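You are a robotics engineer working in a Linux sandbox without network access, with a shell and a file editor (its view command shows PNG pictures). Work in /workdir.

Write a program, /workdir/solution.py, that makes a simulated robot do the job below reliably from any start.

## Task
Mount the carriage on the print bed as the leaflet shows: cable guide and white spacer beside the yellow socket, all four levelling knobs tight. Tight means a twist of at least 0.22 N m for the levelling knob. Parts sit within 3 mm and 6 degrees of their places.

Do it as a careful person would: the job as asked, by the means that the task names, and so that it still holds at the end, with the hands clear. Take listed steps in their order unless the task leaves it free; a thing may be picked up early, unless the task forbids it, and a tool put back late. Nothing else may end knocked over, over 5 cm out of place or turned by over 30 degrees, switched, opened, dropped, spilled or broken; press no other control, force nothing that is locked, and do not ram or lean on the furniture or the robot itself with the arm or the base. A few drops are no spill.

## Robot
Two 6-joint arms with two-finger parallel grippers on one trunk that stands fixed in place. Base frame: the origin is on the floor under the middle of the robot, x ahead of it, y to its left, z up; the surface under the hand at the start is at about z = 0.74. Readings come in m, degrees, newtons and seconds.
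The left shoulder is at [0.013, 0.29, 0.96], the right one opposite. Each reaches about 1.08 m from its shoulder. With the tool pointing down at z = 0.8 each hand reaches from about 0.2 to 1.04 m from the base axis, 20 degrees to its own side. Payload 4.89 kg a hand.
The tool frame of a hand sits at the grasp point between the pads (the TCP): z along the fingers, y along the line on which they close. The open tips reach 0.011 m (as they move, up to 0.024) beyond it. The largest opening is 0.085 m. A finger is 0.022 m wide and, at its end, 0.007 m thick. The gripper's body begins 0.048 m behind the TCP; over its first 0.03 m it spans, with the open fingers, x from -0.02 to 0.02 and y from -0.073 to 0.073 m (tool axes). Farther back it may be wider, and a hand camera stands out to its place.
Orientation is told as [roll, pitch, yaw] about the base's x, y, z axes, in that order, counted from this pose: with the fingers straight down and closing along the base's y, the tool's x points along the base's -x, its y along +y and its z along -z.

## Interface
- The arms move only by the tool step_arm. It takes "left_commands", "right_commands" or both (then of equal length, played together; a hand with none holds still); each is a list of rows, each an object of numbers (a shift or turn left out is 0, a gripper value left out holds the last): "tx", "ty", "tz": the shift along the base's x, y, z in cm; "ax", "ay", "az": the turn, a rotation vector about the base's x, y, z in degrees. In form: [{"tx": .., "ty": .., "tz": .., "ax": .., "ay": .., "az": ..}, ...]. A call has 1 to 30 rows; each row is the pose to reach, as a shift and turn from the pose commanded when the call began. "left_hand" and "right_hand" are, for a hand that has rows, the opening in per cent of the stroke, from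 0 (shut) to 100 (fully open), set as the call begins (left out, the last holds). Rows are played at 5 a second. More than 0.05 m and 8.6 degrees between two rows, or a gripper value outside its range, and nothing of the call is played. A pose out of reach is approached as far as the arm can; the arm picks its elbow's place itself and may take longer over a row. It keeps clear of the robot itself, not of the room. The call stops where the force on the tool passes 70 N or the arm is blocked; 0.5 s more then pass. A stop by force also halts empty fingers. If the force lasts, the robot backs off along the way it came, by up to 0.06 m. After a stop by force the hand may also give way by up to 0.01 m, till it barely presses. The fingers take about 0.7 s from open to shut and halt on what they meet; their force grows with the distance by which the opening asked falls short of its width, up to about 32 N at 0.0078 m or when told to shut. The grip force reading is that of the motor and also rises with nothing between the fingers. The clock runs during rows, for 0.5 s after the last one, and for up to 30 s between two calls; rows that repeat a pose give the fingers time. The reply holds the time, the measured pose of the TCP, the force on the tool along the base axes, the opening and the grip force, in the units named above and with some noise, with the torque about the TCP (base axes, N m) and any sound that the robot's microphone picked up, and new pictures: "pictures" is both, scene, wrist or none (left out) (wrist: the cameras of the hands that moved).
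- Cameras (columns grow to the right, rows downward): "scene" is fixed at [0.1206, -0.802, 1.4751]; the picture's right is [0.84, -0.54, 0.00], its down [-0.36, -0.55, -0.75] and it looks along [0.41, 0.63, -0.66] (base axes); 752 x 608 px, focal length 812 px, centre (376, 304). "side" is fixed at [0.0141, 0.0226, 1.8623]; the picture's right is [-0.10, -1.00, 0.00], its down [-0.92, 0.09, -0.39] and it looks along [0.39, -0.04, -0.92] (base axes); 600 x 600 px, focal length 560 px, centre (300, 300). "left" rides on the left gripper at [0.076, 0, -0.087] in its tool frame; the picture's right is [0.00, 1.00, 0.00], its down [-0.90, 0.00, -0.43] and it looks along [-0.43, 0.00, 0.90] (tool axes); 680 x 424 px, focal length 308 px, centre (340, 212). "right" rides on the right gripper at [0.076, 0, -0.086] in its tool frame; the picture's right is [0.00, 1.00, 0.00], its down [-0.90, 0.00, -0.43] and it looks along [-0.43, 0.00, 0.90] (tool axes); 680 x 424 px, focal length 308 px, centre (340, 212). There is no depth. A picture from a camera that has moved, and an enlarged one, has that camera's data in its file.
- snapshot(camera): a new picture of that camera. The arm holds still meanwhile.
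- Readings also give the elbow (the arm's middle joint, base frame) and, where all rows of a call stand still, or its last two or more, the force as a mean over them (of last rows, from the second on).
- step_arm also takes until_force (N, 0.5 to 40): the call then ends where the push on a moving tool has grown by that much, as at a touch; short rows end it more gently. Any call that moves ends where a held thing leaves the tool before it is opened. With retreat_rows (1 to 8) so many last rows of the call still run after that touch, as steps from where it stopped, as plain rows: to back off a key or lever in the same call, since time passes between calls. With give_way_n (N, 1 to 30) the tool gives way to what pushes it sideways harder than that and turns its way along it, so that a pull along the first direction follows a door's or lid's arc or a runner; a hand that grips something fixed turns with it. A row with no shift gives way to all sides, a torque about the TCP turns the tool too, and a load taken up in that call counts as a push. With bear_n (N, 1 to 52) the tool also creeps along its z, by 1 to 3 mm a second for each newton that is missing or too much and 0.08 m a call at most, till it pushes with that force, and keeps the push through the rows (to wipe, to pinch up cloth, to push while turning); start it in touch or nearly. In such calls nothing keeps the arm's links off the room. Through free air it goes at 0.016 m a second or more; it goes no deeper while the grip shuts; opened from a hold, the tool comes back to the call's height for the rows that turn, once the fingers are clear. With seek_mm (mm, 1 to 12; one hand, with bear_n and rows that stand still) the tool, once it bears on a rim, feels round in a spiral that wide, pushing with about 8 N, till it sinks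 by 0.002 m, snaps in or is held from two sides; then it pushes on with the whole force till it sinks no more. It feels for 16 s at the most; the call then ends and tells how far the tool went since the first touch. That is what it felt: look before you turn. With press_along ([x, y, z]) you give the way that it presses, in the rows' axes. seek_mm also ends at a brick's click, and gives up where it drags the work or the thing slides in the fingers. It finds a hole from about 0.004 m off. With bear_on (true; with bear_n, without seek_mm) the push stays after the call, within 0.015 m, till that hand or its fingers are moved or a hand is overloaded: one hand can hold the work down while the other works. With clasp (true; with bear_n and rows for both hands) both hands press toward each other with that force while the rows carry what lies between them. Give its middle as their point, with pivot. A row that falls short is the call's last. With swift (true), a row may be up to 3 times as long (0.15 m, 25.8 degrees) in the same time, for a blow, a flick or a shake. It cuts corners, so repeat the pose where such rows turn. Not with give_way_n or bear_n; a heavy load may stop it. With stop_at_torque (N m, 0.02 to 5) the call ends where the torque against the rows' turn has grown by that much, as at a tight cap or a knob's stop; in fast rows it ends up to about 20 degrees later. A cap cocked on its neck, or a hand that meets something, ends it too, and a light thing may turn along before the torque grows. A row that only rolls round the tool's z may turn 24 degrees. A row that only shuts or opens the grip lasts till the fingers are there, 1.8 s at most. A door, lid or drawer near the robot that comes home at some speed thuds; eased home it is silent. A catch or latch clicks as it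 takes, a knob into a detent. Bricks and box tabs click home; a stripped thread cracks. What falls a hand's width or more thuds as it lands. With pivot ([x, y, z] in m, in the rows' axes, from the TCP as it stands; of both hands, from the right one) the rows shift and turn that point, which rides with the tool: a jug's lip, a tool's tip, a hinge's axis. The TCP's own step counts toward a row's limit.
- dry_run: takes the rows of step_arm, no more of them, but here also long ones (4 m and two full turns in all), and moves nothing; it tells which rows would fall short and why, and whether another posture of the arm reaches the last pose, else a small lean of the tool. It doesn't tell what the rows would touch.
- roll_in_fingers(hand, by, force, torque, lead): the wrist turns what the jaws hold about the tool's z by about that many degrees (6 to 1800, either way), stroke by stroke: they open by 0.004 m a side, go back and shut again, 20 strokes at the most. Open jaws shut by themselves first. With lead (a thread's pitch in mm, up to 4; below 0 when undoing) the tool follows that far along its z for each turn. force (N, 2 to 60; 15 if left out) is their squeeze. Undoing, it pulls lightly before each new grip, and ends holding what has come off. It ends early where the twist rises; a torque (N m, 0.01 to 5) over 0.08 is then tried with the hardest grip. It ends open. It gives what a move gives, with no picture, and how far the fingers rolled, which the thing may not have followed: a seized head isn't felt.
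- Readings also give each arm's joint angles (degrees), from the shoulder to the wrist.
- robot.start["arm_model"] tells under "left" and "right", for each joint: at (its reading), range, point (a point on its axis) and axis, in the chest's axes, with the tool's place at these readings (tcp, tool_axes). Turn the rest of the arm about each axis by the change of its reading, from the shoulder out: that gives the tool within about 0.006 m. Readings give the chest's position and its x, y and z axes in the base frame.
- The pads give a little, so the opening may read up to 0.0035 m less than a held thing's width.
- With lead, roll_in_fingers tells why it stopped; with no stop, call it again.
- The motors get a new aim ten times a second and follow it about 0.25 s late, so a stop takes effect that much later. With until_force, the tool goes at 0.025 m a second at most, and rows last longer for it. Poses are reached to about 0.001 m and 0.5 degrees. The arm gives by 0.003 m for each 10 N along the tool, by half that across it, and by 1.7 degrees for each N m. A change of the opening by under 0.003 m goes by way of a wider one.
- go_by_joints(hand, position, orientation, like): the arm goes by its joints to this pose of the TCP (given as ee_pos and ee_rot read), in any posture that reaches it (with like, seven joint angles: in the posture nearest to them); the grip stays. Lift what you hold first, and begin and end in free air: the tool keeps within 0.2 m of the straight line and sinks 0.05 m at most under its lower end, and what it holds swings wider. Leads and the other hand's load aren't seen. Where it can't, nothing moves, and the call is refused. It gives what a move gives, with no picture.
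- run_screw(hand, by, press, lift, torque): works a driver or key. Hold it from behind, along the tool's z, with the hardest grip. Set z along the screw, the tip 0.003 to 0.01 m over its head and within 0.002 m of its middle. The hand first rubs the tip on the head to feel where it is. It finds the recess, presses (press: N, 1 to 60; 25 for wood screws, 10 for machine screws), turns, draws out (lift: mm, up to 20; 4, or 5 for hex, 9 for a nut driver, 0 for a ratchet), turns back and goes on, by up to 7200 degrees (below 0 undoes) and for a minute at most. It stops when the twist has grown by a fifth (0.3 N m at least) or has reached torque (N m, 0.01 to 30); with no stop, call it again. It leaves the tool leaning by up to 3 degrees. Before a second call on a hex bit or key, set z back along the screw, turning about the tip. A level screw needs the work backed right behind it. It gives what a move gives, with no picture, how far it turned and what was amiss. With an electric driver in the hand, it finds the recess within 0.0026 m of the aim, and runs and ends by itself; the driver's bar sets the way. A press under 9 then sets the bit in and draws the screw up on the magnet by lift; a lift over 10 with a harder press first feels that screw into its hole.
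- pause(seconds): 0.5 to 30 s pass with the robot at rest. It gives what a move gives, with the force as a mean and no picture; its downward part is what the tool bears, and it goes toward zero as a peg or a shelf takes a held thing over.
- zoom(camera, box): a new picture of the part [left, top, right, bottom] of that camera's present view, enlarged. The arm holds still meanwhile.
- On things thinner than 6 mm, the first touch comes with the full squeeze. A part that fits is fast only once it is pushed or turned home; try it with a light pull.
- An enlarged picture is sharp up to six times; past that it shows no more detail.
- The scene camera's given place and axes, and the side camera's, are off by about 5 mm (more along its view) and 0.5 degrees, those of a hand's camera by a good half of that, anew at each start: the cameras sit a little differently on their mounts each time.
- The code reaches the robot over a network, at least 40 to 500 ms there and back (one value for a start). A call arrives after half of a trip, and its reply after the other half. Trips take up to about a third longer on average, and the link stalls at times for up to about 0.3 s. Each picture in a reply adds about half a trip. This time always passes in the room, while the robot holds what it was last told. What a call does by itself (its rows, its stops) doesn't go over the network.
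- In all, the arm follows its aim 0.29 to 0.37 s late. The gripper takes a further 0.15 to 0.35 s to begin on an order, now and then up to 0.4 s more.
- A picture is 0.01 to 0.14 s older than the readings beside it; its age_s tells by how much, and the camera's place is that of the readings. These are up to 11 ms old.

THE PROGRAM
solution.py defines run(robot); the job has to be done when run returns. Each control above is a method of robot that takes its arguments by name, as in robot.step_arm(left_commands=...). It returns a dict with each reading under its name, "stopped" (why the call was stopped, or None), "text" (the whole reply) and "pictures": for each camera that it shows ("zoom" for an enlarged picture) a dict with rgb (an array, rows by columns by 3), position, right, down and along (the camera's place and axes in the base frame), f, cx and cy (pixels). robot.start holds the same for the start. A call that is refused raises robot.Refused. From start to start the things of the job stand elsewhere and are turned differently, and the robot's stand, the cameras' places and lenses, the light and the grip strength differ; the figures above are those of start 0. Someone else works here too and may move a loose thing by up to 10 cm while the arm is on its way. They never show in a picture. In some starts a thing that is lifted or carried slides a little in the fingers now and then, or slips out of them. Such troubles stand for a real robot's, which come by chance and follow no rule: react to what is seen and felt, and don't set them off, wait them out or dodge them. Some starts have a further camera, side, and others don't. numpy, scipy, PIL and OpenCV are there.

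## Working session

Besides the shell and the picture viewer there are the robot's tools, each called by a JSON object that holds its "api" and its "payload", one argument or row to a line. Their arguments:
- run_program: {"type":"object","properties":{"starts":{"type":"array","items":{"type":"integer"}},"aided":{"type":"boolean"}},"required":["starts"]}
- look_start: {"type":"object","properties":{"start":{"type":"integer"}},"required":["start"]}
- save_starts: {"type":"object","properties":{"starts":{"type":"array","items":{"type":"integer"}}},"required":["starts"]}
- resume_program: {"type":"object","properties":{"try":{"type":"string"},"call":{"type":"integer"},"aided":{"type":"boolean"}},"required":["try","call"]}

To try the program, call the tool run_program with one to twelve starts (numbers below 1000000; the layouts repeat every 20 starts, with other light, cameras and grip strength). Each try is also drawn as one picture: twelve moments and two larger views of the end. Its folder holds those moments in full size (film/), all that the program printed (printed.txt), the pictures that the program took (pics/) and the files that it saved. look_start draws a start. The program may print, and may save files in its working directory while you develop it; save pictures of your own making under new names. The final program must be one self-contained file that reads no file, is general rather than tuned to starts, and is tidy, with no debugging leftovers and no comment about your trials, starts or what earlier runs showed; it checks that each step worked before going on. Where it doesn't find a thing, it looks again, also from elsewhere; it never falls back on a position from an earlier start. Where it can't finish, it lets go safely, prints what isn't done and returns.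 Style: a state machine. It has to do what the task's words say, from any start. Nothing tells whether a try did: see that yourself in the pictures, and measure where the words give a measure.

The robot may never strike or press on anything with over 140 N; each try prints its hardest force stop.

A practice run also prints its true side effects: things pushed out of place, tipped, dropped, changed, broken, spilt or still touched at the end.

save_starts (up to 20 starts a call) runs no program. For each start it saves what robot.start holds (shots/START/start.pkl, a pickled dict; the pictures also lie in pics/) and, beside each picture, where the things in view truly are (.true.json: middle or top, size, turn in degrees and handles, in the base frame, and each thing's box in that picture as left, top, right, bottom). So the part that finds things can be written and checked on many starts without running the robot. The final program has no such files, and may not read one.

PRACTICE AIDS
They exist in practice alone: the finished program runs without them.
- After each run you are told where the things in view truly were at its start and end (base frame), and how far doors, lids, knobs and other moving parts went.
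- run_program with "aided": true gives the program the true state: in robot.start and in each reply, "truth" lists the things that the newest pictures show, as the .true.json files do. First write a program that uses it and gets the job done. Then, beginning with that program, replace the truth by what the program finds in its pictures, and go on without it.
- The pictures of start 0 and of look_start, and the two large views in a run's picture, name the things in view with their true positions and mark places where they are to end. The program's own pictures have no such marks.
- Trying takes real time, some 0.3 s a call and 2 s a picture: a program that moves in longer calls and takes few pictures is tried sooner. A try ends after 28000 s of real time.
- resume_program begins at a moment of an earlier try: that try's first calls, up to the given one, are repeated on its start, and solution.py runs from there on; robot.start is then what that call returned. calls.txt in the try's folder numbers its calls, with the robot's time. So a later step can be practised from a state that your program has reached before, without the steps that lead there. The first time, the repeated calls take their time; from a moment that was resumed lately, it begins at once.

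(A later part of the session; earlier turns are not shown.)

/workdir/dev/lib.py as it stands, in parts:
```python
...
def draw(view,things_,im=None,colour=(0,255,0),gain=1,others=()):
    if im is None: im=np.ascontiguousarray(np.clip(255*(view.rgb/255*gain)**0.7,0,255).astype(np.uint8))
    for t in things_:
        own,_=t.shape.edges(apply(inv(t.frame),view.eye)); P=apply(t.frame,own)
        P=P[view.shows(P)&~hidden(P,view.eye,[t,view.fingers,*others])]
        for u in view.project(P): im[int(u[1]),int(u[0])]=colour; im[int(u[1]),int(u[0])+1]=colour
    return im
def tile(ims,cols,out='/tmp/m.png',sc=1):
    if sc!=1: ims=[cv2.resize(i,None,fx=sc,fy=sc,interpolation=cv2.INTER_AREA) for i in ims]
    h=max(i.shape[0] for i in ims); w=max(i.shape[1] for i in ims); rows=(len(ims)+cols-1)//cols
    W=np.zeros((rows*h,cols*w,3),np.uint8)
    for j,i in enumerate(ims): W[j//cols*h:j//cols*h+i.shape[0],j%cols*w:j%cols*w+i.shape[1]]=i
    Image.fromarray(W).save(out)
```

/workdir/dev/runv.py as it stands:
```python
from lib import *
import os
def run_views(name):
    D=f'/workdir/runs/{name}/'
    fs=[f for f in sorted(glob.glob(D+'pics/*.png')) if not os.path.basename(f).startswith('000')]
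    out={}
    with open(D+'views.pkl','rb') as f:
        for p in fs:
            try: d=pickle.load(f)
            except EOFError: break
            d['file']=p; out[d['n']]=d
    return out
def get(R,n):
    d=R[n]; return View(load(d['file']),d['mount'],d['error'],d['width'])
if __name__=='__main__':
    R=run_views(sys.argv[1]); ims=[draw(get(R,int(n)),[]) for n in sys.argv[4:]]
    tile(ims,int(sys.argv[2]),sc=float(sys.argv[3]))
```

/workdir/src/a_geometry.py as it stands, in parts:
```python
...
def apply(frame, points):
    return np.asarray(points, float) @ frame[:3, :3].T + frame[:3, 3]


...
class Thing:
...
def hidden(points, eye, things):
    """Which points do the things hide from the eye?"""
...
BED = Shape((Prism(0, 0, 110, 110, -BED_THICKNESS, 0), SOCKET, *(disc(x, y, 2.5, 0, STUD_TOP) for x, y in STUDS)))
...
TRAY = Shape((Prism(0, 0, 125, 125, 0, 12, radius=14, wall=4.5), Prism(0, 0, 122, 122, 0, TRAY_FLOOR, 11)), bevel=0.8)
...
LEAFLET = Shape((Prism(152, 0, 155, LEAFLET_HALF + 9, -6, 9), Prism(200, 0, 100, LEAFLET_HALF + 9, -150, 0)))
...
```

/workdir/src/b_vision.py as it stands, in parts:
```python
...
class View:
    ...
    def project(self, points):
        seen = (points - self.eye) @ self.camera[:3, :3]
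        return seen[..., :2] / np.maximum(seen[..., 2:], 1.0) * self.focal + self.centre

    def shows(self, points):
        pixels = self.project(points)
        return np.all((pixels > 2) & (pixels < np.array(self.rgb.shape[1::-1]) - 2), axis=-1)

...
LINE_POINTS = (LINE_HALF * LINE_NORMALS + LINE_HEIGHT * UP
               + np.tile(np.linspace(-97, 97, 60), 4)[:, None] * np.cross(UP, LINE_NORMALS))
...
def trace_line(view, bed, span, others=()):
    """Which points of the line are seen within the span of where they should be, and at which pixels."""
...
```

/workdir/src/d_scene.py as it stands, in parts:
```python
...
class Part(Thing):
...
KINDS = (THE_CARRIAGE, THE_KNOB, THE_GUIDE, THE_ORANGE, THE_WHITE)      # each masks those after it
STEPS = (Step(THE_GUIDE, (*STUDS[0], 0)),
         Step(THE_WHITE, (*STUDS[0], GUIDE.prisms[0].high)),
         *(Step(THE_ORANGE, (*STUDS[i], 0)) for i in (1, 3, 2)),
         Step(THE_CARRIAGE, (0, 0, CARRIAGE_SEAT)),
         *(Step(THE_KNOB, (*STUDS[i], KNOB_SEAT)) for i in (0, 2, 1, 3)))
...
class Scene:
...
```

{"api": "run_program", "payload": {
  "starts": [0,5,7],
  "aided": true
}}

```text
start 0: the program ran to its end; ended at 702 s after 503 calls; force stops 0; side effects: none; picture: runs/016_start0/film.png
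truly, at the start (base frame, m): heated print bed middle [0.417, 0.076, 0.761], turned -89.0 degrees; cable guide middle [0.487, -0.343, 0.751], turned -97.0 degrees; short spacer middle [0.436, -0.369, 0.751], turned -72.0 degrees; tall spacer middle [0.535, -0.167, 0.753], turned -80.0 degrees; tall spacer middle [0.483, -0.278, 0.753], turned -42.0 degrees; tall spacer middle [0.364, -0.367, 0.753], turned 87.0 degrees; bed carriage middle [0.439, 0.365, 0.755], turned -93.0 degrees; levelling knob middle [0.389, -0.159, 0.751], turned -21.0 degrees; levelling knob middle [0.341, -0.219, 0.751], turned -60.0 degrees; levelling knob middle [0.465, -0.188, 0.751], turned 70.0 degrees; levelling knob middle [0.429, -0.261, 0.751], turned -97.0 degrees; print bed leaflet middle [0.69, -0.039, 0.873], turned -94.0 degrees; print bed fittings tray middle [0.424, -0.265, 0.746], turned -97.0 degrees; print bed parts tray middle [0.439, 0.365, 0.746], turned -93.0 degrees
truly, at the end (base frame, m): heated print bed middle [0.417, 0.076, 0.761], turned -89.0 degrees; cable guide middle [0.508, 0.157, 0.754], turned -90.0 degrees; short spacer middle [0.497, 0.157, 0.757], turned 31.0 degrees; tall spacer middle [0.498, -0.004, 0.756], turned -80.0 degrees; tall spacer middle [0.336, 0.155, 0.756], turned -41.0 degrees; tall spacer middle [0.338, -0.005, 0.756], turned 93.0 degrees; bed carriage middle [0.418, 0.075, 0.776], turned -90.0 degrees; levelling knob middle [0.387, -0.158, 0.751], turned -22.0 degrees; levelling knob middle [0.34, -0.219, 0.751], turned -60.0 degrees; levelling knob middle [0.465, -0.188, 0.751], turned 70.0 degrees; levelling knob middle [0.429, -0.261, 0.751], turned -97.0 degrees; print bed parts tray middle [0.439, 0.365, 0.746], turned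 -93.0 degrees
Trouble in GRASP: the fingers did not close on the orange spacer as they should
Trouble in CARRY: the bed is not where it was
Trouble in CARRY: the bed is not where it was
Trouble in FIND_BED: the bed is nowhere to be seen
Trouble in FIND_BED: the bed is nowhere to be seen
Trouble in FIND_BED: the bed's socket is not seen
Trouble in FIND_BED: the bed is nowhere to be seen
Trouble in FIND_BED: the bed is nowhere to be seen
Trouble in FIND_BED: the bed's socket is not seen
Not done: the levelling knob at (-80, 80) mm on the bed is not mounted; the levelling knob at (80, -80) mm on the bed is not mounted; the levelling knob at (80, 80) mm on the bed is not mounted; the levelling knob at (-80, -80) mm on the bed is not mounted

start 5: the program ran to its end; ended at 711 s after 530 calls; force stops 0; side effects: none; picture: runs/016_start5/film.png
truly, at the start (base frame, m): heated print bed middle [0.634, 0.014, 0.761], turned -80.0 degrees; cable guide middle [0.685, -0.382, 0.751], turned -90.0 degrees; short spacer middle [0.639, -0.353, 0.751], turned 9.0 degrees; tall spacer middle [0.688, -0.146, 0.749], turned -136.0 degrees; tall spacer middle [0.698, -0.292, 0.753], turned -90.0 degrees; tall spacer middle [0.569, -0.404, 0.753], turned 65.0 degrees; bed carriage middle [0.63, 0.313, 0.755], turned -93.0 degrees; levelling knob middle [0.544, -0.212, 0.751], turned -110.0 degrees; levelling knob middle [0.512, -0.3, 0.751], turned 180.0 degrees; levelling knob middle [0.619, -0.236, 0.751], turned -90.0 degrees; levelling knob middle [0.618, -0.306, 0.751], turned -90.0 degrees; print bed parts tray middle [0.63, 0.313, 0.746], turned -93.0 degrees; print bed fittings tray middle [0.613, -0.311, 0.746], turned -90.0 degrees;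 print bed leaflet middle [0.891, 0.004, 0.873], turned -89.0 degrees
truly, at the end (base frame, m): heated print bed middle [0.634, 0.014, 0.761], turned -80.0 degrees; cable guide middle [0.711, 0.109, 0.754], turned -80.0 degrees; short spacer middle [0.7, 0.106, 0.757], turned 44.0 degrees; tall spacer middle [0.727, -0.052, 0.756], turned -143.0 degrees; tall spacer middle [0.542, 0.079, 0.756], turned -118.0 degrees; tall spacer middle [0.568, -0.078, 0.756], turned 61.0 degrees; bed carriage middle [0.633, 0.013, 0.776], turned -80.0 degrees; levelling knob middle [0.547, -0.211, 0.751], turned -110.0 degrees; levelling knob middle [0.512, -0.3, 0.751], turned 180.0 degrees; levelling knob middle [0.699, 0.106, 0.781], turned -96.0 degrees; levelling knob middle [0.618, -0.306, 0.751], turned -90.0 degrees
Trouble in GRASP: the fingers did not close on the orange spacer as they should
Trouble in CHECK: the levelling knob at (-80, 80) mm on the bed is not in its place
Trouble in FIND_BED: the bed's socket is not seen
Trouble in FIND_BED: the bed's socket is not seen
Trouble in CARRY: the bed is not where it was
Trouble in FIND_BED: the bed's socket is not seen
Trouble in CARRY: the bed is not where it was
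Trouble in FIND_BED: the bed's socket is not seen
Not done: the levelling knob at (-80, 80) mm on the bed is not mounted; the levelling knob at (80, -80) mm on the bed is not mounted; the levelling knob at (80, 80) mm on the bed is not mounted; the levelling knob at (-80, -80) mm on the bed is not mounted

start 7: the program ran to its end; ended at 950 s after 564 calls; force stops 0; side effects: none; picture: runs/016_start7/film.png
truly, at the start (base frame, m): heated print bed middle [0.398, 0.083, 0.761], turned -1.0 degrees; cable guide middle [0.65, -0.317, 0.747], turned 53.0 degrees; short spacer middle [0.407, -0.299, 0.751], turned -25.0 degrees; tall spacer middle [0.464, -0.116, 0.753], turned -5.0 degrees; tall spacer middle [0.652, -0.13, 0.749], turned -46.0 degrees; tall spacer middle [0.319, -0.241, 0.753], turned -54.0 degrees; bed carriage middle [0.43, 0.428, 0.755], turned -93.0 degrees; levelling knob middle [0.348, -0.096, 0.751], turned -150.0 degrees; levelling knob middle [0.351, -0.182, 0.751], turned -90.0 degrees; levelling knob middle [0.41, -0.097, 0.751], turned 87.0 degrees; levelling knob middle [0.414, -0.203, 0.751], turned 79.0 degrees; print bed leaflet middle [0.725, 0.116, 0.873], turned -90.0 degrees; print bed fittings tray middle [0.421, -0.187, 0.746], turned -90.0 degrees; print bed parts tray middle [0.43, 0.428, 0.746], turned -93.0 degrees
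truly, at the end (base frame, m): heated print bed middle [0.398, 0.083, 0.761], turned -1.0 degrees; cable guide middle [0.32, 0.175, 0.754], turned -2.0 degrees; short spacer middle [0.32, 0.164, 0.757], turned 140.0 degrees; tall spacer middle [0.479, 0.161, 0.756], turned -6.0 degrees; tall spacer middle [0.476, 0.001, 0.756], turned -48.0 degrees; tall spacer middle [0.317, 0.004, 0.756], turned -56.0 degrees; bed carriage middle [0.433, 0.43, 0.755], turned -94.0 degrees; levelling knob middle [0.348, -0.096, 0.751], turned -150.0 degrees; levelling knob middle [0.351, -0.182, 0.751], turned -90.0 degrees; levelling knob middle [0.41, -0.097, 0.751], turned 87.0 degrees; levelling knob middle [0.414, -0.203, 0.751], turned 79.0 degrees; print bed parts tray middle [0.43, 0.428, 0.746], turned -93.0 degrees
Trouble in CARRY: the bed is not where it was
Trouble in CARRY: the bed is not where it was
Trouble in CARRY: the bed is not where it was
Trouble in CARRY: the bed is not where it was
Trouble in CARRY: the bed is not where it was
Trouble in CARRY: the bed is not where it was
Trouble in CARRY: the bed is not where it was
Not done: the carriage at (0, 0) mm on the bed is not mounted; the levelling knob at (-80, 80) mm on the bed is not mounted; the levelling knob at (80, -80) mm on the bed is not mounted; the levelling knob at (80, 80) mm on the bed is not mounted; the levelling knob at (-80, -80) mm on the bed is not mounted
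```

```bash
cd /workdir && for s in 0 5 7; do echo == $s; grep "load\|insert\|shut\|Trouble in [GC]\|seek\|push\|in place" runs/016_start$s/log.txt | cut -c1-200 | sed 's/ mm on the bed//; s/  */ /g' | head -42; done
```

```text
== 0
[79] shut 24.1 [ 0.03 -0.19 0.77 0.28 0.1 0.4 ] 31.8
[84] load [-24. 0. -21.6 -0. ] steady [ 0.4 0. 0. -0.2] 0.36 slid [ 0.7 0.1 -0.9 1.6] 0.37 TRUE-was [ 0.6 -0.3 -0.6] 1
[93] insert [519.69 157.14 776.45 0.29 0.23 -0.09] 28.1 0 left 0.25 of 39.7 off [ 0.25 -0.08 0.24] [0.8 0. 0.2]
[96] in place the cable guide at (-80, 80) [ 0.15 -0.3 0. -0.34] 0.34
[114] shut 15.5 [ 0.03 0.49 -0.01 0.4 0. 0.1 ] 32.0
[120] load [ -0.5 0. -20.7 0. ] steady [ 0.6 0.4 -0.3 0.8] 0.37 slid [ 0.1 0.5 0.3 -1.6] 0.36 TRUE-was [ 0.5 0. -0.2] 1
[126] insert [496.68 157.6 778.87 180.63 -0.84 0.06] 22.5 0 left 31.23 of 36.7 off [ 0.18 0.64 31.24] [-0.7 -0.9 0.6]
[129] load [ 0.1 0.4 -21. 0.8] steady [ 0.3 0. -0.3 0.5] 0.37 slid [-1.1 -0.4 1.4 1.1] 0.37 TRUE-was [-0.8 -0.3 0.4] 1
[137] insert [497.38 157.69 779.22 180.56 -1.31 0.1 ] 22.5 0 left -0.52 of 36.7 off [ 0.23 -0.33 -0.52] [-4.7 -1.3 3.9]
[140] in place the white spacer at (-80, 80) [-0.18 0.36 0. -0. ] 0.33
[175] shut 14.8 [-0.64 -0.13 -0.41 0.4 0.2 0.1 ] 31.5
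[178] load [ 6.3 0. -18.8 0. ] steady [ 0.2 0.1 -0.1 0.1] 0.35 slid [ 0.4 0.1 -0.4 0.2] 0.34 TRUE-was [0. 0.2 0.1] 0
[187] insert [496.33 -9.72 775.34 75.58 -0.1 0.08] 21.8 0 left -0.64 of 39.7 off [ 0.03 0.05 -0.62] [-0.2 -0.3 3.2]
[190] in place the orange spacer at (80, 80) [ 0.27 -0.35 0. 0. ] 0.35
[208] shut 16.1 [ 0.35 -0.11 -0.41 0.1 -0.1 0.3 ] 32.1
[213] load [ -0.3 -0. -18.8 -0. ] steady [ 0.9 0.2 -0.5 -0.1] 0.41 slid [ 1.4 0.2 -1.1 -0.5] 0.42 TRUE-was [ 0.2 0.1 -0.1] 0
[222] insert [335.49 155.18 775.7 0.74 0.1 0.01] 23.1 0 left -0.8 of 39.7 off [ 0.19 0.5 -0.79] [-0.2 -0.1 3.5]
[224] in place the orange spacer at (-80, -80) [ 0.38 -0.12 0. 0. ] 0.34
[243] shut 0.0 [ 1.15 -0.88 0.29 0.4 -0.4 -0.1 ] 25.4
[244] Trouble in GRASP: the fingers did not close on the orange spacer as they should
[287] shut 15.6 [ 0.36 0.27 0.09 0. 0. -0.2 ] 31.9
[292] load [ -0.4 0. -19.3 0. ] steady [ 0.7 0.1 0. -0.1] 0.39 slid [ 1.2 0.2 -0.7 -0. ] 0.4 TRUE-was [ 1. 0.1 -0. ] 1
[298] insert [336.95 -5.48 775.68 0.56 0.14 -0.01] 22.6 0 left 34.32 of 39.7 off [-0.44 0.17 34.32] [-0.9 0.4 -0.2]
[301] load [ 0.3 0.1 -19.3 -0.1] steady [ 0.2 0. -0.2 -0.1] 0.41 slid [ 0.8 0.2 -1.2 -0.1] 0.41 TRUE-was [ 0.4 -0.3 -0.3] 2
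[311] insert [337.19 -5.02 775.93 0.56 0.22 -0.08] 22.6 0 left -0.53 of 39.7 off [-0.01 0.28 -0.53] [ 0.3 -0.4 0.4]
[314] in place the orange spacer at (80, -80) [-0.29 -0.45 0. 0. ] 0.35
[371] shut 20.0 [-0.08 0.35 -0.22 -0.24 -0.2 -0.3 ] 32.1
[383] Trouble in CARRY: the bed is not where it was
[438] shut 20.2 [-1.08 -1. -0.12 0.07 -0.4 -0.1 ] 31.8
[444] load [ 1. 0. -20.9 -0. ] steady [-0.5 -0.2 0.3 0.4] 0.48 slid [-0.6 -0.1 0.4 0.4] 0.49 TRUE-was [-0.1 0.5 0.9] 0
[459] insert [412.42 75.64 795.94 0.52 -0.43 0.05] 27.2 0 left 18.46 of 21.7 off [ 0.46 0.11 18.46] [ 0.9 0.8 -2.4]
[464] load [ 0.5 -0.2 -20.6 0.4] steady [-0.1 0. 0.2 0. ] 0.48 slid [0. 0. 0.2 0. ] 0.48 TRUE-was [1.3 0.7 0.5] 0
[480] insert [412.27 75.43 795.81 0.46 -0.39 0.07] 27.2 0 left 18.39 of 21.7 off [-0.04 0.14 18.4 ] [ 0.7 0.1 -1.9]
[484] load [ 0.4 -0.2 -20.4 0.4] steady [ 0. -0.1 0. -0.1] 0.49 slid [ 0. 0. 0. -0.1] 0.49 TRUE-was [ 1.3 0.7 -0.3] 0
[500] insert [416.43 75.88 795.81 0.44 -0.26 0.08] 27.2 0 left 0.49 of 21.7 off [0.42 0.28 0.49] [-0.5 -0.5 -2.6]
[503] in place the carriage at (0, 0) [ 0.58 0.58 0. -0.21] 0.4
[536] shut 39.6 [-0.51 -0.41 -0.2 0.4 0.3 -0.2 ] 31.3
[548] Trouble in CARRY: the bed is not where it was
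== 5
[80] shut 24.0 [ 1.58 -0.79 -0.5 -0.25 0.2 0. ] 23.9
[85] load [-25.6 -0. -20.3 0. ] steady [ 0.1 -0.1 0. 0.2] 0.39 slid [ 0. -0.1 0.9 1.8] 0.4 TRUE-was [-1.1 -0.2 0.5] 1
[92] insert [725.56 110.15 774.71 9.74 -0.25 -0.03] 28.0 0 left 27.79 of 39.7 off [-0.91 0.57 27.86] [-1.6 -0.9 0.2]
[95] push [ 0.94 1.45 1.39 0.36 0.45 -0.27]
[98] in place the cable guide at (-80, 80) [-0.82 0.93 0. 0.5 ] 0.36
[117] shut 15.6 [ 0.38 -0.64 2.22 0.4 0. -0.5 ] 23.7
[122] load [ -0.4 0. -22.9 -0. ] steady [ 0.2 -0.4 0.1 0.2] 0.32 slid [-0.1 -0.3 0.6 2.3] 0.37 TRUE-was [-1.3 0.2 0.4] 0
[133] insert [700.83 106.26 780.12 9.45 -0.2 -0. ] 22.6 0 left -0.62 of 36.7 off [ 0.49 0.78 -0.62] [-1.1 -1.4 1.8]
[135] in place the white spacer at (-80, 80) [0.68 0.28 0. 0. ] 0.34
[151] shut 0.2 [ 0.23 -0.01 -1.08 0. -0.3 0.1 ] 19.3
[152] Trouble in GRASP: the fingers did not close on the orange spacer as they should
[200] shut 15.6 [ 0.51 -0.29 0.42 0. -0.1 0.4 ] 23.9
[203] load [ -0.3 -0. -19.6 -0. ] steady [ 0.5 -0.3 0.1 -0.1] 0.37 slid [ 0.9 -0.2 -0.4 1.5] 0.39 TRUE-was [-1.7 0.5 0.8] 1
[210] insert [726.9 -51.64 775.28 24.48 0.13 -0. ] 22.6 0 left 35.22 of 39.7 off [-0.42 -0.71 35.22] [ 0.4 -0.1 1.5]
[212] load [ 0.2 -0.3 -19.5 -0.1] steady [-0.4 0. 0.4 -0.2] 0.39 slid [-0.9 -0.1 1.1 0.1] 0.4 TRUE-was [-2. 0.4 1.3] 1
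[221] insert [727.36 -51.46 774.87 24.47 0.26 -0.01] 22.6 0 left -0.37 of 39.7 off [ 0.12 1.31 -0.37] [-0.7 -1.1 3.1]
[224] in place the orange spacer at (80, 80) [ 0.9 0.77 0. -0. ] 0.35
[239] shut 16.0 [-0.93 0.8 1.12 -0.1 0.3 0.2 ] 23.7
[244] load [ 0.9 0. -20.3 0. ] steady [ 0.8 -0.3 0.1 -0.2] 0.43 slid [ 0.3 -0.3 0.8 -2. ] 0.43 TRUE-was [-0.5 -0.2 0.4] 0
[255] insert [541.13 79.79 775.94 -5.58 0.18 -0.05] 23.0 0 left -0.94 of 39.7 off [ 0.76 0.77 -0.94] [-0.3 0. 2.4]
[259] in place the orange spacer at (-80, -80) [1.1 0.24 0. 0. ] 0.33
[276] shut 14.9 [-0.46 0.62 0.22 -0.4 0. -0.1 ] 23.5
[281] load [ 0.5 0. -19.4 -0. ] steady [ 2. -0.6 0.7 0.1] 0.32 slid [ 1.6 -0.5 1.2 2.6] 0.34 TRUE-was [-0.3 0.4 2.2] 1
[289] insert [566.69 -77.67 774.49 -5.51 -0.12 -0.03] 21.9 0 left -1.59 of 39.7 off [ 0.44 1.09 -1.6 ] [ 2. -2.1 1.6]
[292] in place the orange spacer at (80, -80) [-0.21 -0.31 0. -0. ] 0.37
[352] shut 20.1 [-0.16 0.7 0.34 -0.22 0.1 -0.2 ] 23.9
[359] load [ 0.2 -0. -21.4 -0. ] steady [-0.2 -0.2 0.4 0. ] 0.47 slid [-0.2 -0.2 0.6 -0.2] 0.47 TRUE-was [-0.7 0. 0.6] 1
[366] insert [630.63 12.98 795.98 9.39 0.03 0.05] 27.1 0 left 18.52 of 21.7 off [ 0.07 0.13 18.52] [ 0.8 -0.8 -2.8]
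[371] load [ 0. -0.2 -21. -0. ] steady [-0. -0.1 0.2 0. ] 0.49 slid [-0. -0.1 0.2 0. ] 0.49 TRUE-was [0.1 0. 0.4] 0
[388] insert [634.64 13.75 795.84 9.45 -0.04 0.03] 27.1 0 left 0.76 of 21.7 off [ 0.56 -1.01 0.77] [-0.4 0.2 -2.2]
[390] in place the carriage at (0, 0) [ 0.31 -1.09 0. 0.02] 0.42
[415] shut 39.9 [ 0.2 -0.39 -0.49 0. -0.1 0.4 ] 23.7
[425] load [ -0.2 -0. -18.2 0. ] steady [ 0.4 -0.2 -0.2 0.3] 0.4 slid [ 0.3 -0.2 -0.1 0.8] 0.38 TRUE-was [-1. -0.4 0.6] 1
[433] insert [696.6 104.18 798.73 -5.57 -0.27 -0.03] 46.9 0 left 9.97 of 12.9 off [ 0.04 -0.17 14.77] [-0.2 0.7 1.8]
[441] load [ 0.2 -0.2 -18.4 0.3] steady [-0.2 -0.1 0.2 0. ] 0.38 slid [ 0. 0. -0.1 -0.6] 0.37 TRUE-was [-1.4 0.4 -0.2] 1
[448] insert [696.61 104.43 798.56 -5.5 -0.27 -0.05] 46.9 0 left 10.04 of 12.9 off [-0.4 0.2 14.84] [0.4 0.4 2. ]
[457] load [ 0. -0.3 -18.2 0.3] steady [ 0.1 0.1 -0.1 -0.1] 0.39 slid [-0. 0.1 0.1 0. ] 0.38 TRUE-was [-1.5 0.7 -0.3] 1
[465] insert [696.56 103.94 798.64 -5.53 -0.2 -0.09] 46.9 0 left 9.96 of 12.9 off [-1.22 0.9 14.76] [ 0.6 1. -0.1]
[472] seek [ 3.94 2.16 0.56 -0.07 0. 0.59]
[474] in place the levelling knob at (-80, 80) [-1.33 4.24 0. 0. ] 0.43
[477] in place the levelling knob at (-80, 80) [-1.62 4.09 0. 0. ] 0.39
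[477] Trouble in CHECK: the levelling knob at (-80, 80) is not in its place
== 7
[88] shut 23.7 [ 1.09 -0.9 0.68 -0.05 -0.3 -0.4 ] 27.6
[95] load [ 22.6 0. -21.5 0. ] steady [ 0.1 -0.1 0.1 0.2] 0.37 slid [ 0.2 -0.1 0. 0.1] 0.36 TRUE-was [-1.3 -0.2 -0.3] 0
[107] insert [321.14 187.06 775.78 -90.96 -0.16 0.07] 27.7 0 left 36.02 of 39.7 off [ 0.48 0.28 35.91] [-0.2 0.8 0.3]
[110] load [ 22.7 -0.1 -21.4 0.2] steady [ 0. 0. -0.1 0. ] 0.37 slid [ 0.2 0. -0.3 -0.2] 0.37 TRUE-was [-1. 0.6 0.3] 0
[119] insert [321.45 186.99 775.8 -91. -0.16 0.18] 27.7 0 left 35.9 of 39.7 off [ 0.43 0.55 35.87] [-0.1 0.2 0.1]
[122] load [ 22.7 -0.1 -21.5 0.2] steady [ 0. -0.1 0.1 -0.4] 0.36 slid [-0.3 -0.1 0.5 0.2] 0.37 TRUE-was [-1.7 -0.2 0.3] 1
[132] insert [320.66 187.2 775.87 -90.95 0.15 0.27] 27.7 0 left 34.73 of 39.7 off [-0.21 -0.68 34.86] [-0.5 -1.2 0. ]
[141] seek [-0.76 -2.5 0.03 -0.75 0.35 -0.07]
[144] in place the cable guide at (-80, 80) [-0.27 -1.57 0. -0.58] 0.34
[182] shut 14.7 [-1.28 -0.4 -0.2 -0.3 0. 0. ] 27.6
[191] load [ 5.6 0. -20.5 0. ] steady [ 0.7 0. 0.1 -0.6] 0.33 slid [-0.9 2. -2.7 -9.1] 0.09 TRUE-was [-0. -0.6 0.8] 1
[202] insert [318.75 158.39 777.83 74.15 0.64 -0.09] 21.7 0 left -0.53 of 36.7 off [ 0.1 0.74 -0.52] [ 0.3 -0.2 1.2]
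[206] in place the white spacer at (-80, 80) [ 0.47 -0.46 0. -0. ] 0.34
[228] shut 16.0 [-0.49 -0.03 -0.6 0. 0. 0. ] 27.7
[233] load [ 0.5 0. -18.6 -0. ] steady [ 0.1 -0.2 -0.1 -0.3] 0.43 slid [ 1.1 -0.1 -1.4 1.7] 0.44 TRUE-was [-0.9 -0.3 0.3] 0
[245] insert [479.49 161.64 774.64 -0.89 0.33 0.06] 23.0 0 left -0.14 of 39.7 off [-0.06 -0.52 -0.14] [-0.3 -0.1 4.1]
[249] in place the orange spacer at (80, 80) [-0.18 -0.63 0. 0. ] 0.34
[271] shut 15.7 [0.51 0.04 1.7 0. 0.3 0. ] 28.5
[276] load [ -0.5 0. -20.9 -0. ] steady [ 0.1 -0.3 0.1 -0.2] 0.36 slid [ 1. -0.1 -1.1 1.1] 0.39 TRUE-was [-0.8 0.2 0.2] 0
[289] insert [318.25 4.43 776.74 -0.87 0.22 -0.01] 22.7 0 left -0.24 of 39.7 off [-0.33 -0.5 -0.24] [ 0.5 -0.4 0.9]
[293] in place the orange spacer at (-80, -80) [-0.34 -0.79 0. -0. ] 0.35
[325] shut 15.3 [ 0.27 0.53 0.67 0.2 -0. 0.1 ] 28.2
[329] load [ 2.7 0. -22.8 10. ] steady [ 0.9 -0.2 0.4 -0.2] 0.38 slid [ 3.4 -0.2 -3.8 4.3] 0.39 TRUE-was [-0.6 -0.6 0.5] 0
[338] insert [473.54 -4.78 777.34 59.16 -9.82 -0.06] 22.3 0 left 35.96 of 39.7 off [ 0.27 -0.37 35.98] [0. 0. 0.8]
[341] load [ 3.6 -0.2 -22.4 9.8] steady [-0.3 0. 0.4 -0.2] 0.4 slid [-0.1 0.1 0.1 -0.8] 0.39 TRUE-was [-0.9 0.2 0.8] 1
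[352] insert [473.83 -4.49 777.05 59.13 -9.65 -0.11] 22.3 0 left -0.05 of 39.7 off [-0.37 0.97 -0.04] [-0.5 -0.1 2.4]
[356] in place the orange spacer at (80, -80) [-0.31 0.19 0. 0. ] 0.35
[426] shut 19.9 [-0.52 -0.14 0.19 0.03 0.3 0.2 ] 28.3
[443] Trouble in CARRY: the bed is not where it was
[510] shut 19.8 [-0.28 -0.34 0.59 -0.14 0. 0. ] 28.2
[526] Trouble in CARRY: the bed is not where it was
[592] shut 19.9 [ 0.58 1.08 0.79 -0.28 0. 0.2 ] 28.0
[608] Trouble in CARRY: the bed is not where it was
[671] shut 20.0 [-0.44 -1.02 1.09 -0.42 0. 0. ] 27.8
[687] Trouble in CARRY: the bed is not where it was
[750] shut 19.9 [-0.01 0.79 -0.21 -0.15 -0.1 0. ] 27.9
[766] Trouble in CARRY: the bed is not where it was
[832] shut 19.8 [-0.09 -0.33 1.29 -0.13 0.2 0.1 ] 28.3
[848] Trouble in CARRY: the bed is not where it was
[917] shut 20.0 [-0.53 -0.45 -0.41 0.12 0. 0.1 ] 27.5
[933] Trouble in CARRY: the bed is not where it was
```

```bash
cd /workdir && for s in 0 5 7; do echo == $s; grep "viewpoints\|\] bed\|STATE CARRY\|socket\|STATE CHECK" runs/016_start$s/log.txt | awk -F'[][]' '$2>=320' | cut -c1-200 | sed 's/ mm on the bed//; s/  */ /g' | head -30; done
```

```text
== 0
[371] STATE CARRY the carriage at (0, 0)
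[371] viewpoints [0, 20, 50, 8, 49, 8]
[376] bed 0 [-6.89 -0.54 0. -0.02]
[378] bed 8 [-3.81 -0.46 0. -0. ]
[380] bed 9 [-0.25 -0.29 0. 0.01]
[383] bed 3 [ 0.04 -0.02 0. 0.01]
[408] bed found [416.32 76.16 746.39 0.63 0. 0. ] 38
[408] socket [-0.15 -0.16 -0.15 1.06]
[438] STATE CARRY the carriage at (0, 0)
[438] viewpoints [0, 20, 50, 8, 46, 8]
[442] bed 0 [-1.29 -0.45 0. -0.24]
[444] bed 16 [-3.27 -0.72 0. -0.2 ]
[459] STATE CARRY the carriage at (0, 0)
[459] viewpoints [0, 20, 50, 8, 43, 8]
[462] bed 0 [-1.47 0.21 0. -0.02]
[464] bed 11 [-0.21 -0.16 0. -0.01]
[480] STATE CARRY the carriage at (0, 0)
[480] viewpoints [0, 20, 50, 8, 43, 8]
[482] bed 0 [-8.11 0.27 0. -0. ]
[484] bed 16 [ 4.06 0.35 0. -0.01]
[502] STATE CHECK the carriage at (0, 0)
[536] STATE CARRY the levelling knob at (-80, 80)
[536] viewpoints [29, 38, 42, 17, 56, 4]
[541] bed 0 [0. 0.66 0. 0.2 ]
[543] bed 0 [0. 0.75 0. 0.18]
[545] bed 0 [ 0.38 0.77 0. -0.23]
[548] bed 2 [-0.53 0.59 0. -0.24]
[623] bed found [416.52 76.39 746.39 0.59 0. 0. ] 31
[623] socket [-0.15 -0.16 -0.15 0.3 ]
[626] bed found [416.52 76.26 746.39 0.64 0. 0. ] 7
== 5
[352] STATE CARRY the carriage at (0, 0)
[352] viewpoints [0, 20, 50, 8, 53]
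[357] bed 0 [-4.56 -0.68 0. -0.01]
[359] bed 10 [-3.88 -0.63 0. -0. ]
[366] STATE CARRY the carriage at (0, 0)
[366] viewpoints [0, 20, 50, 8, 52, 8]
[369] bed 0 [-5.76 -0.92 0. 0.02]
[371] bed 16 [4.03 0.6 0. 0.03]
[389] STATE CHECK the carriage at (0, 0)
[415] STATE CARRY the levelling knob at (-80, 80)
[415] viewpoints [27, 0, 14, 30, 53, 15]
[420] bed 0 [-1.85 -0.21 0. -0.13]
[422] bed 2 [ 4.43 1.08 0. -0.08]
[425] bed 44 [-3.66 -1.51 0. -0.14]
[433] STATE CARRY the levelling knob at (-80, 80)
[433] viewpoints [23, 0, 14, 30, 53, 14]
[436] bed 0 [-2.59 0.56 0. -0.01]
[438] bed 0 [-0.44 1.08 0. 0.07]
[441] bed 43 [-0.12 0.15 0. 0.02]
[448] STATE CARRY the levelling knob at (-80, 80)
[448] viewpoints [23, 0, 13, 29, 53, 13]
[451] bed 0 [-2.31 0.57 0. 0. ]
[454] bed 0 [-0.49 1. 0. 0.02]
[457] bed 43 [ 0. -0.46 0. -0.01]
[473] STATE CHECK the levelling knob at (-80, 80)
[493] bed found [634.46 13.86 746.02 9.55 0. 0. ] 6
[496] bed found [653.67 16.97 746.02 9.56 0. 0. ] 1
[496] Trouble in FIND_BED: the bed's socket is not seen
[511] bed found [634.43 13.88 746.02 9.58 0. 0. ] 10
[514] bed found [634.2 13.4 746.02 9.58 0. 0. ] 3
== 7
[325] STATE CARRY the orange spacer at (80, -80)
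[325] viewpoints [39, 92, 101, 42, 101, 42]
[329] bed 14 [-0.25 -0.42 0. -0. ]
[338] STATE CARRY the orange spacer at (80, -80)
[338] viewpoints [40, 92, 101, 42, 101, 41]
[341] bed 14 [ 0.12 -0.12 0. -0. ]
[354] STATE CHECK the orange spacer at (80, -80)
[426] STATE CARRY the carriage at (0, 0)
[426] viewpoints [0, 20, 47, 16, 50, 16]
[432] bed 0 [ 1.63 129.27 0. 0.04]
[436] bed 9 [ 0.03 -0.08 0. -0.02]
[439] bed 6 [ 0.05 -0.21 0. 0.04]
[443] bed 7 [-0.19 -0.18 0. -0.02]
[473] bed found [398.89 82.88 745.97 -0.83 0. 0. ] 26
[473] socket [1.45 0.02 0.01 0.01]
[510] STATE CARRY the carriage at (0, 0)
[510] viewpoints [0, 20, 41, 16, 52, 16]
[516] bed 0 [-0.51 5.68 0. 0.07]
[519] bed 9 [-0.49 -0.1 0. 0.02]
[522] bed 6 [-0.2 -0.29 0. 0.03]
[526] bed 8 [-0.63 -0.5 0. 0.02]
[556] bed found [398.73 82.89 745.97 -0.83 0. 0. ] 28
[556] socket [1.46 0.02 0.01 0.02]
[592] STATE CARRY the carriage at (0, 0)
[592] viewpoints [0, 20, 33, 16, 54, 16]
[598] bed 0 [-0.13 1.5 0. 0.06]
[601] bed 8 [-0.03 -0.28 0. 0.06]
[604] bed 6 [-0.27 -0.19 0. 0.02]
[608] bed 8 [-0.37 -0.2 0. 0.05]
[637] bed found [398.77 83.31 745.97 -0.88 0. 0. ] 29
```

```bash
cd /workdir && grep -A3 "PIC" runs/016_start5/log.txt | grep "PIC\|\] bed" | awk -F'[][]' '$2>=352 && $2<=430 || $2>490 && $2<500' | cut -c1-120; grep "PIC\|\] bed" runs/016_start7/log.txt | awk -F'[][]' '$2>=426 && $2<=445' | cut -c1-120
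```

```text
[357] PIC 53 left [603.3   9.  836.5   9.8   0.2  -0.1] 20.1
[357] bed 0 [-4.56 -0.68  0.   -0.01]
[359] PIC 54 left [576.3   4.1 845.8   9.4  -0.4  -0.2] 20.1
[359] bed 10 [-3.88 -0.63  0.   -0.  ]
[359] PIC 55 left [576.3   4.1 845.8   9.4  -0.4  -0.2] 20.1
[369] PIC 56 left [599.1   8.4 838.4   9.4   0.5   0.3] 20.1
[369] bed 0 [-5.76 -0.92  0.    0.02]
[371] PIC 57 left [570.8   3.1 845.6   9.4  -0.2   0.1] 20.1
[371] bed 16 [4.03 0.6  0.   0.03]
[371] PIC 58 left [570.8   3.1 845.6   9.4  -0.2   0.1] 20.1
[390] PIC 59 left [633.1  14.8 853.6   9.5  -0.1  -0.1] 26.3
[404] PIC 60 right [ 619.6 -236.4  860.1    0.     0.1    0. ] 47.2
[420] PIC 61 right [703.2 106.4 818.3  -5.2  -0.1  -0.2] 39.9
[420] bed 0 [-1.85 -0.21  0.   -0.13]
[422] PIC 62 right [739.7 101.9 835.5  -5.7   0.2   0.1] 39.9
[422] bed 2 [ 4.43  1.08  0.   -0.08]
[425] PIC 63 right [610.2 113.3 848.6  -5.2   0.    0. ] 39.9
[425] bed 44 [-3.66 -1.51  0.   -0.14]
[425] PIC 64 right [610.2 113.3 848.6  -5.2   0.    0. ] 39.9
[493] PIC 78 right [670.1  16.2 997.8   0.    7.7   0.4] 84.9
[493] bed found [634.46  13.86 746.02   9.55   0.     0.  ] 6
[496] PIC 79 right [681.  -34.5 999.7  45.2   8.   -0.1] 85.1
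[496] bed found [653.67  16.97 746.02   9.56   0.     0.  ] 1
[432] PIC 49 left [398.5 113.2 837.2 -90.9  -0.1   0. ] 19.9
[432] bed 0 [  1.63 129.27   0.     0.04]
[436] PIC 50 left [398.9 143.  846.  -90.9  -0.1   0. ] 19.9
[436] bed 9 [ 0.03 -0.08  0.   -0.02]
[439] PIC 51 left [401.1 172.  856.3 -90.4  -0.1   0. ] 19.9
[439] bed 6 [ 0.05 -0.21  0.    0.04]
[443] PIC 52 left [398.4  43.5 841.2 -90.9   0.   -0.1] 19.9
[443] bed 7 [-0.19 -0.18  0.   -0.02]
```

```bash
cd /workdir/dev && cat >> runv.py <<'E'
def scene_of(d):
    sc=Scene(); sc.bed=Thing(BED,d['bed']) if d['bed'] is not None else None
    sc.leaflet=Thing(LEAFLET,d['leaflet']) if d['leaflet'] is not None else None
    sc.trays=[Thing(TRAY,f) for f in d['trays']]; K={k.name:k for k in KINDS}
    sc.loose=[Part(K[n].shape,f,K[n]) for n,f in d['loose']]; sc.done=[STEPS[i] for i in d['done']]
    return sc
def load_of(d,v):
    K={k.name:k for k in KINDS}
    return [Part(K[d['load'][0]].shape,v.hand@d['load'][1],K[d['load'][0]])] if d['load'] else []
def line_pic(R,n,bed=None):
    d=R[n]; v=get(R,n); sc=scene_of(d); bed=sc.bed.frame if bed is None else bed; oth=[*sc.landmarks,*load_of(d,v)]
    im=draw(v,[]); P=apply(bed,LINE_POINTS); ok=v.shows(P)&~hidden(P,v.eye,[v.fingers,*oth])
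    for u in v.project(P[ok]): cv2.circle(im,(int(u[0]),int(u[1])),1,(255,0,255),-1)
    for u in trace_line(v,bed,8,oth)[1]: cv2.circle(im,(int(u[0]),int(u[1])),1,(0,255,0),-1)
    return im
E
python - <<'E'
from runv import *
R=run_views('016_start5'); R7=run_views('016_start7'); b=R[53]['bed']
tile([line_pic(R,n,b) for n in (54,61,62,63,78)]+[line_pic(R7,50)],2)
E
```

```text
(no output)
```

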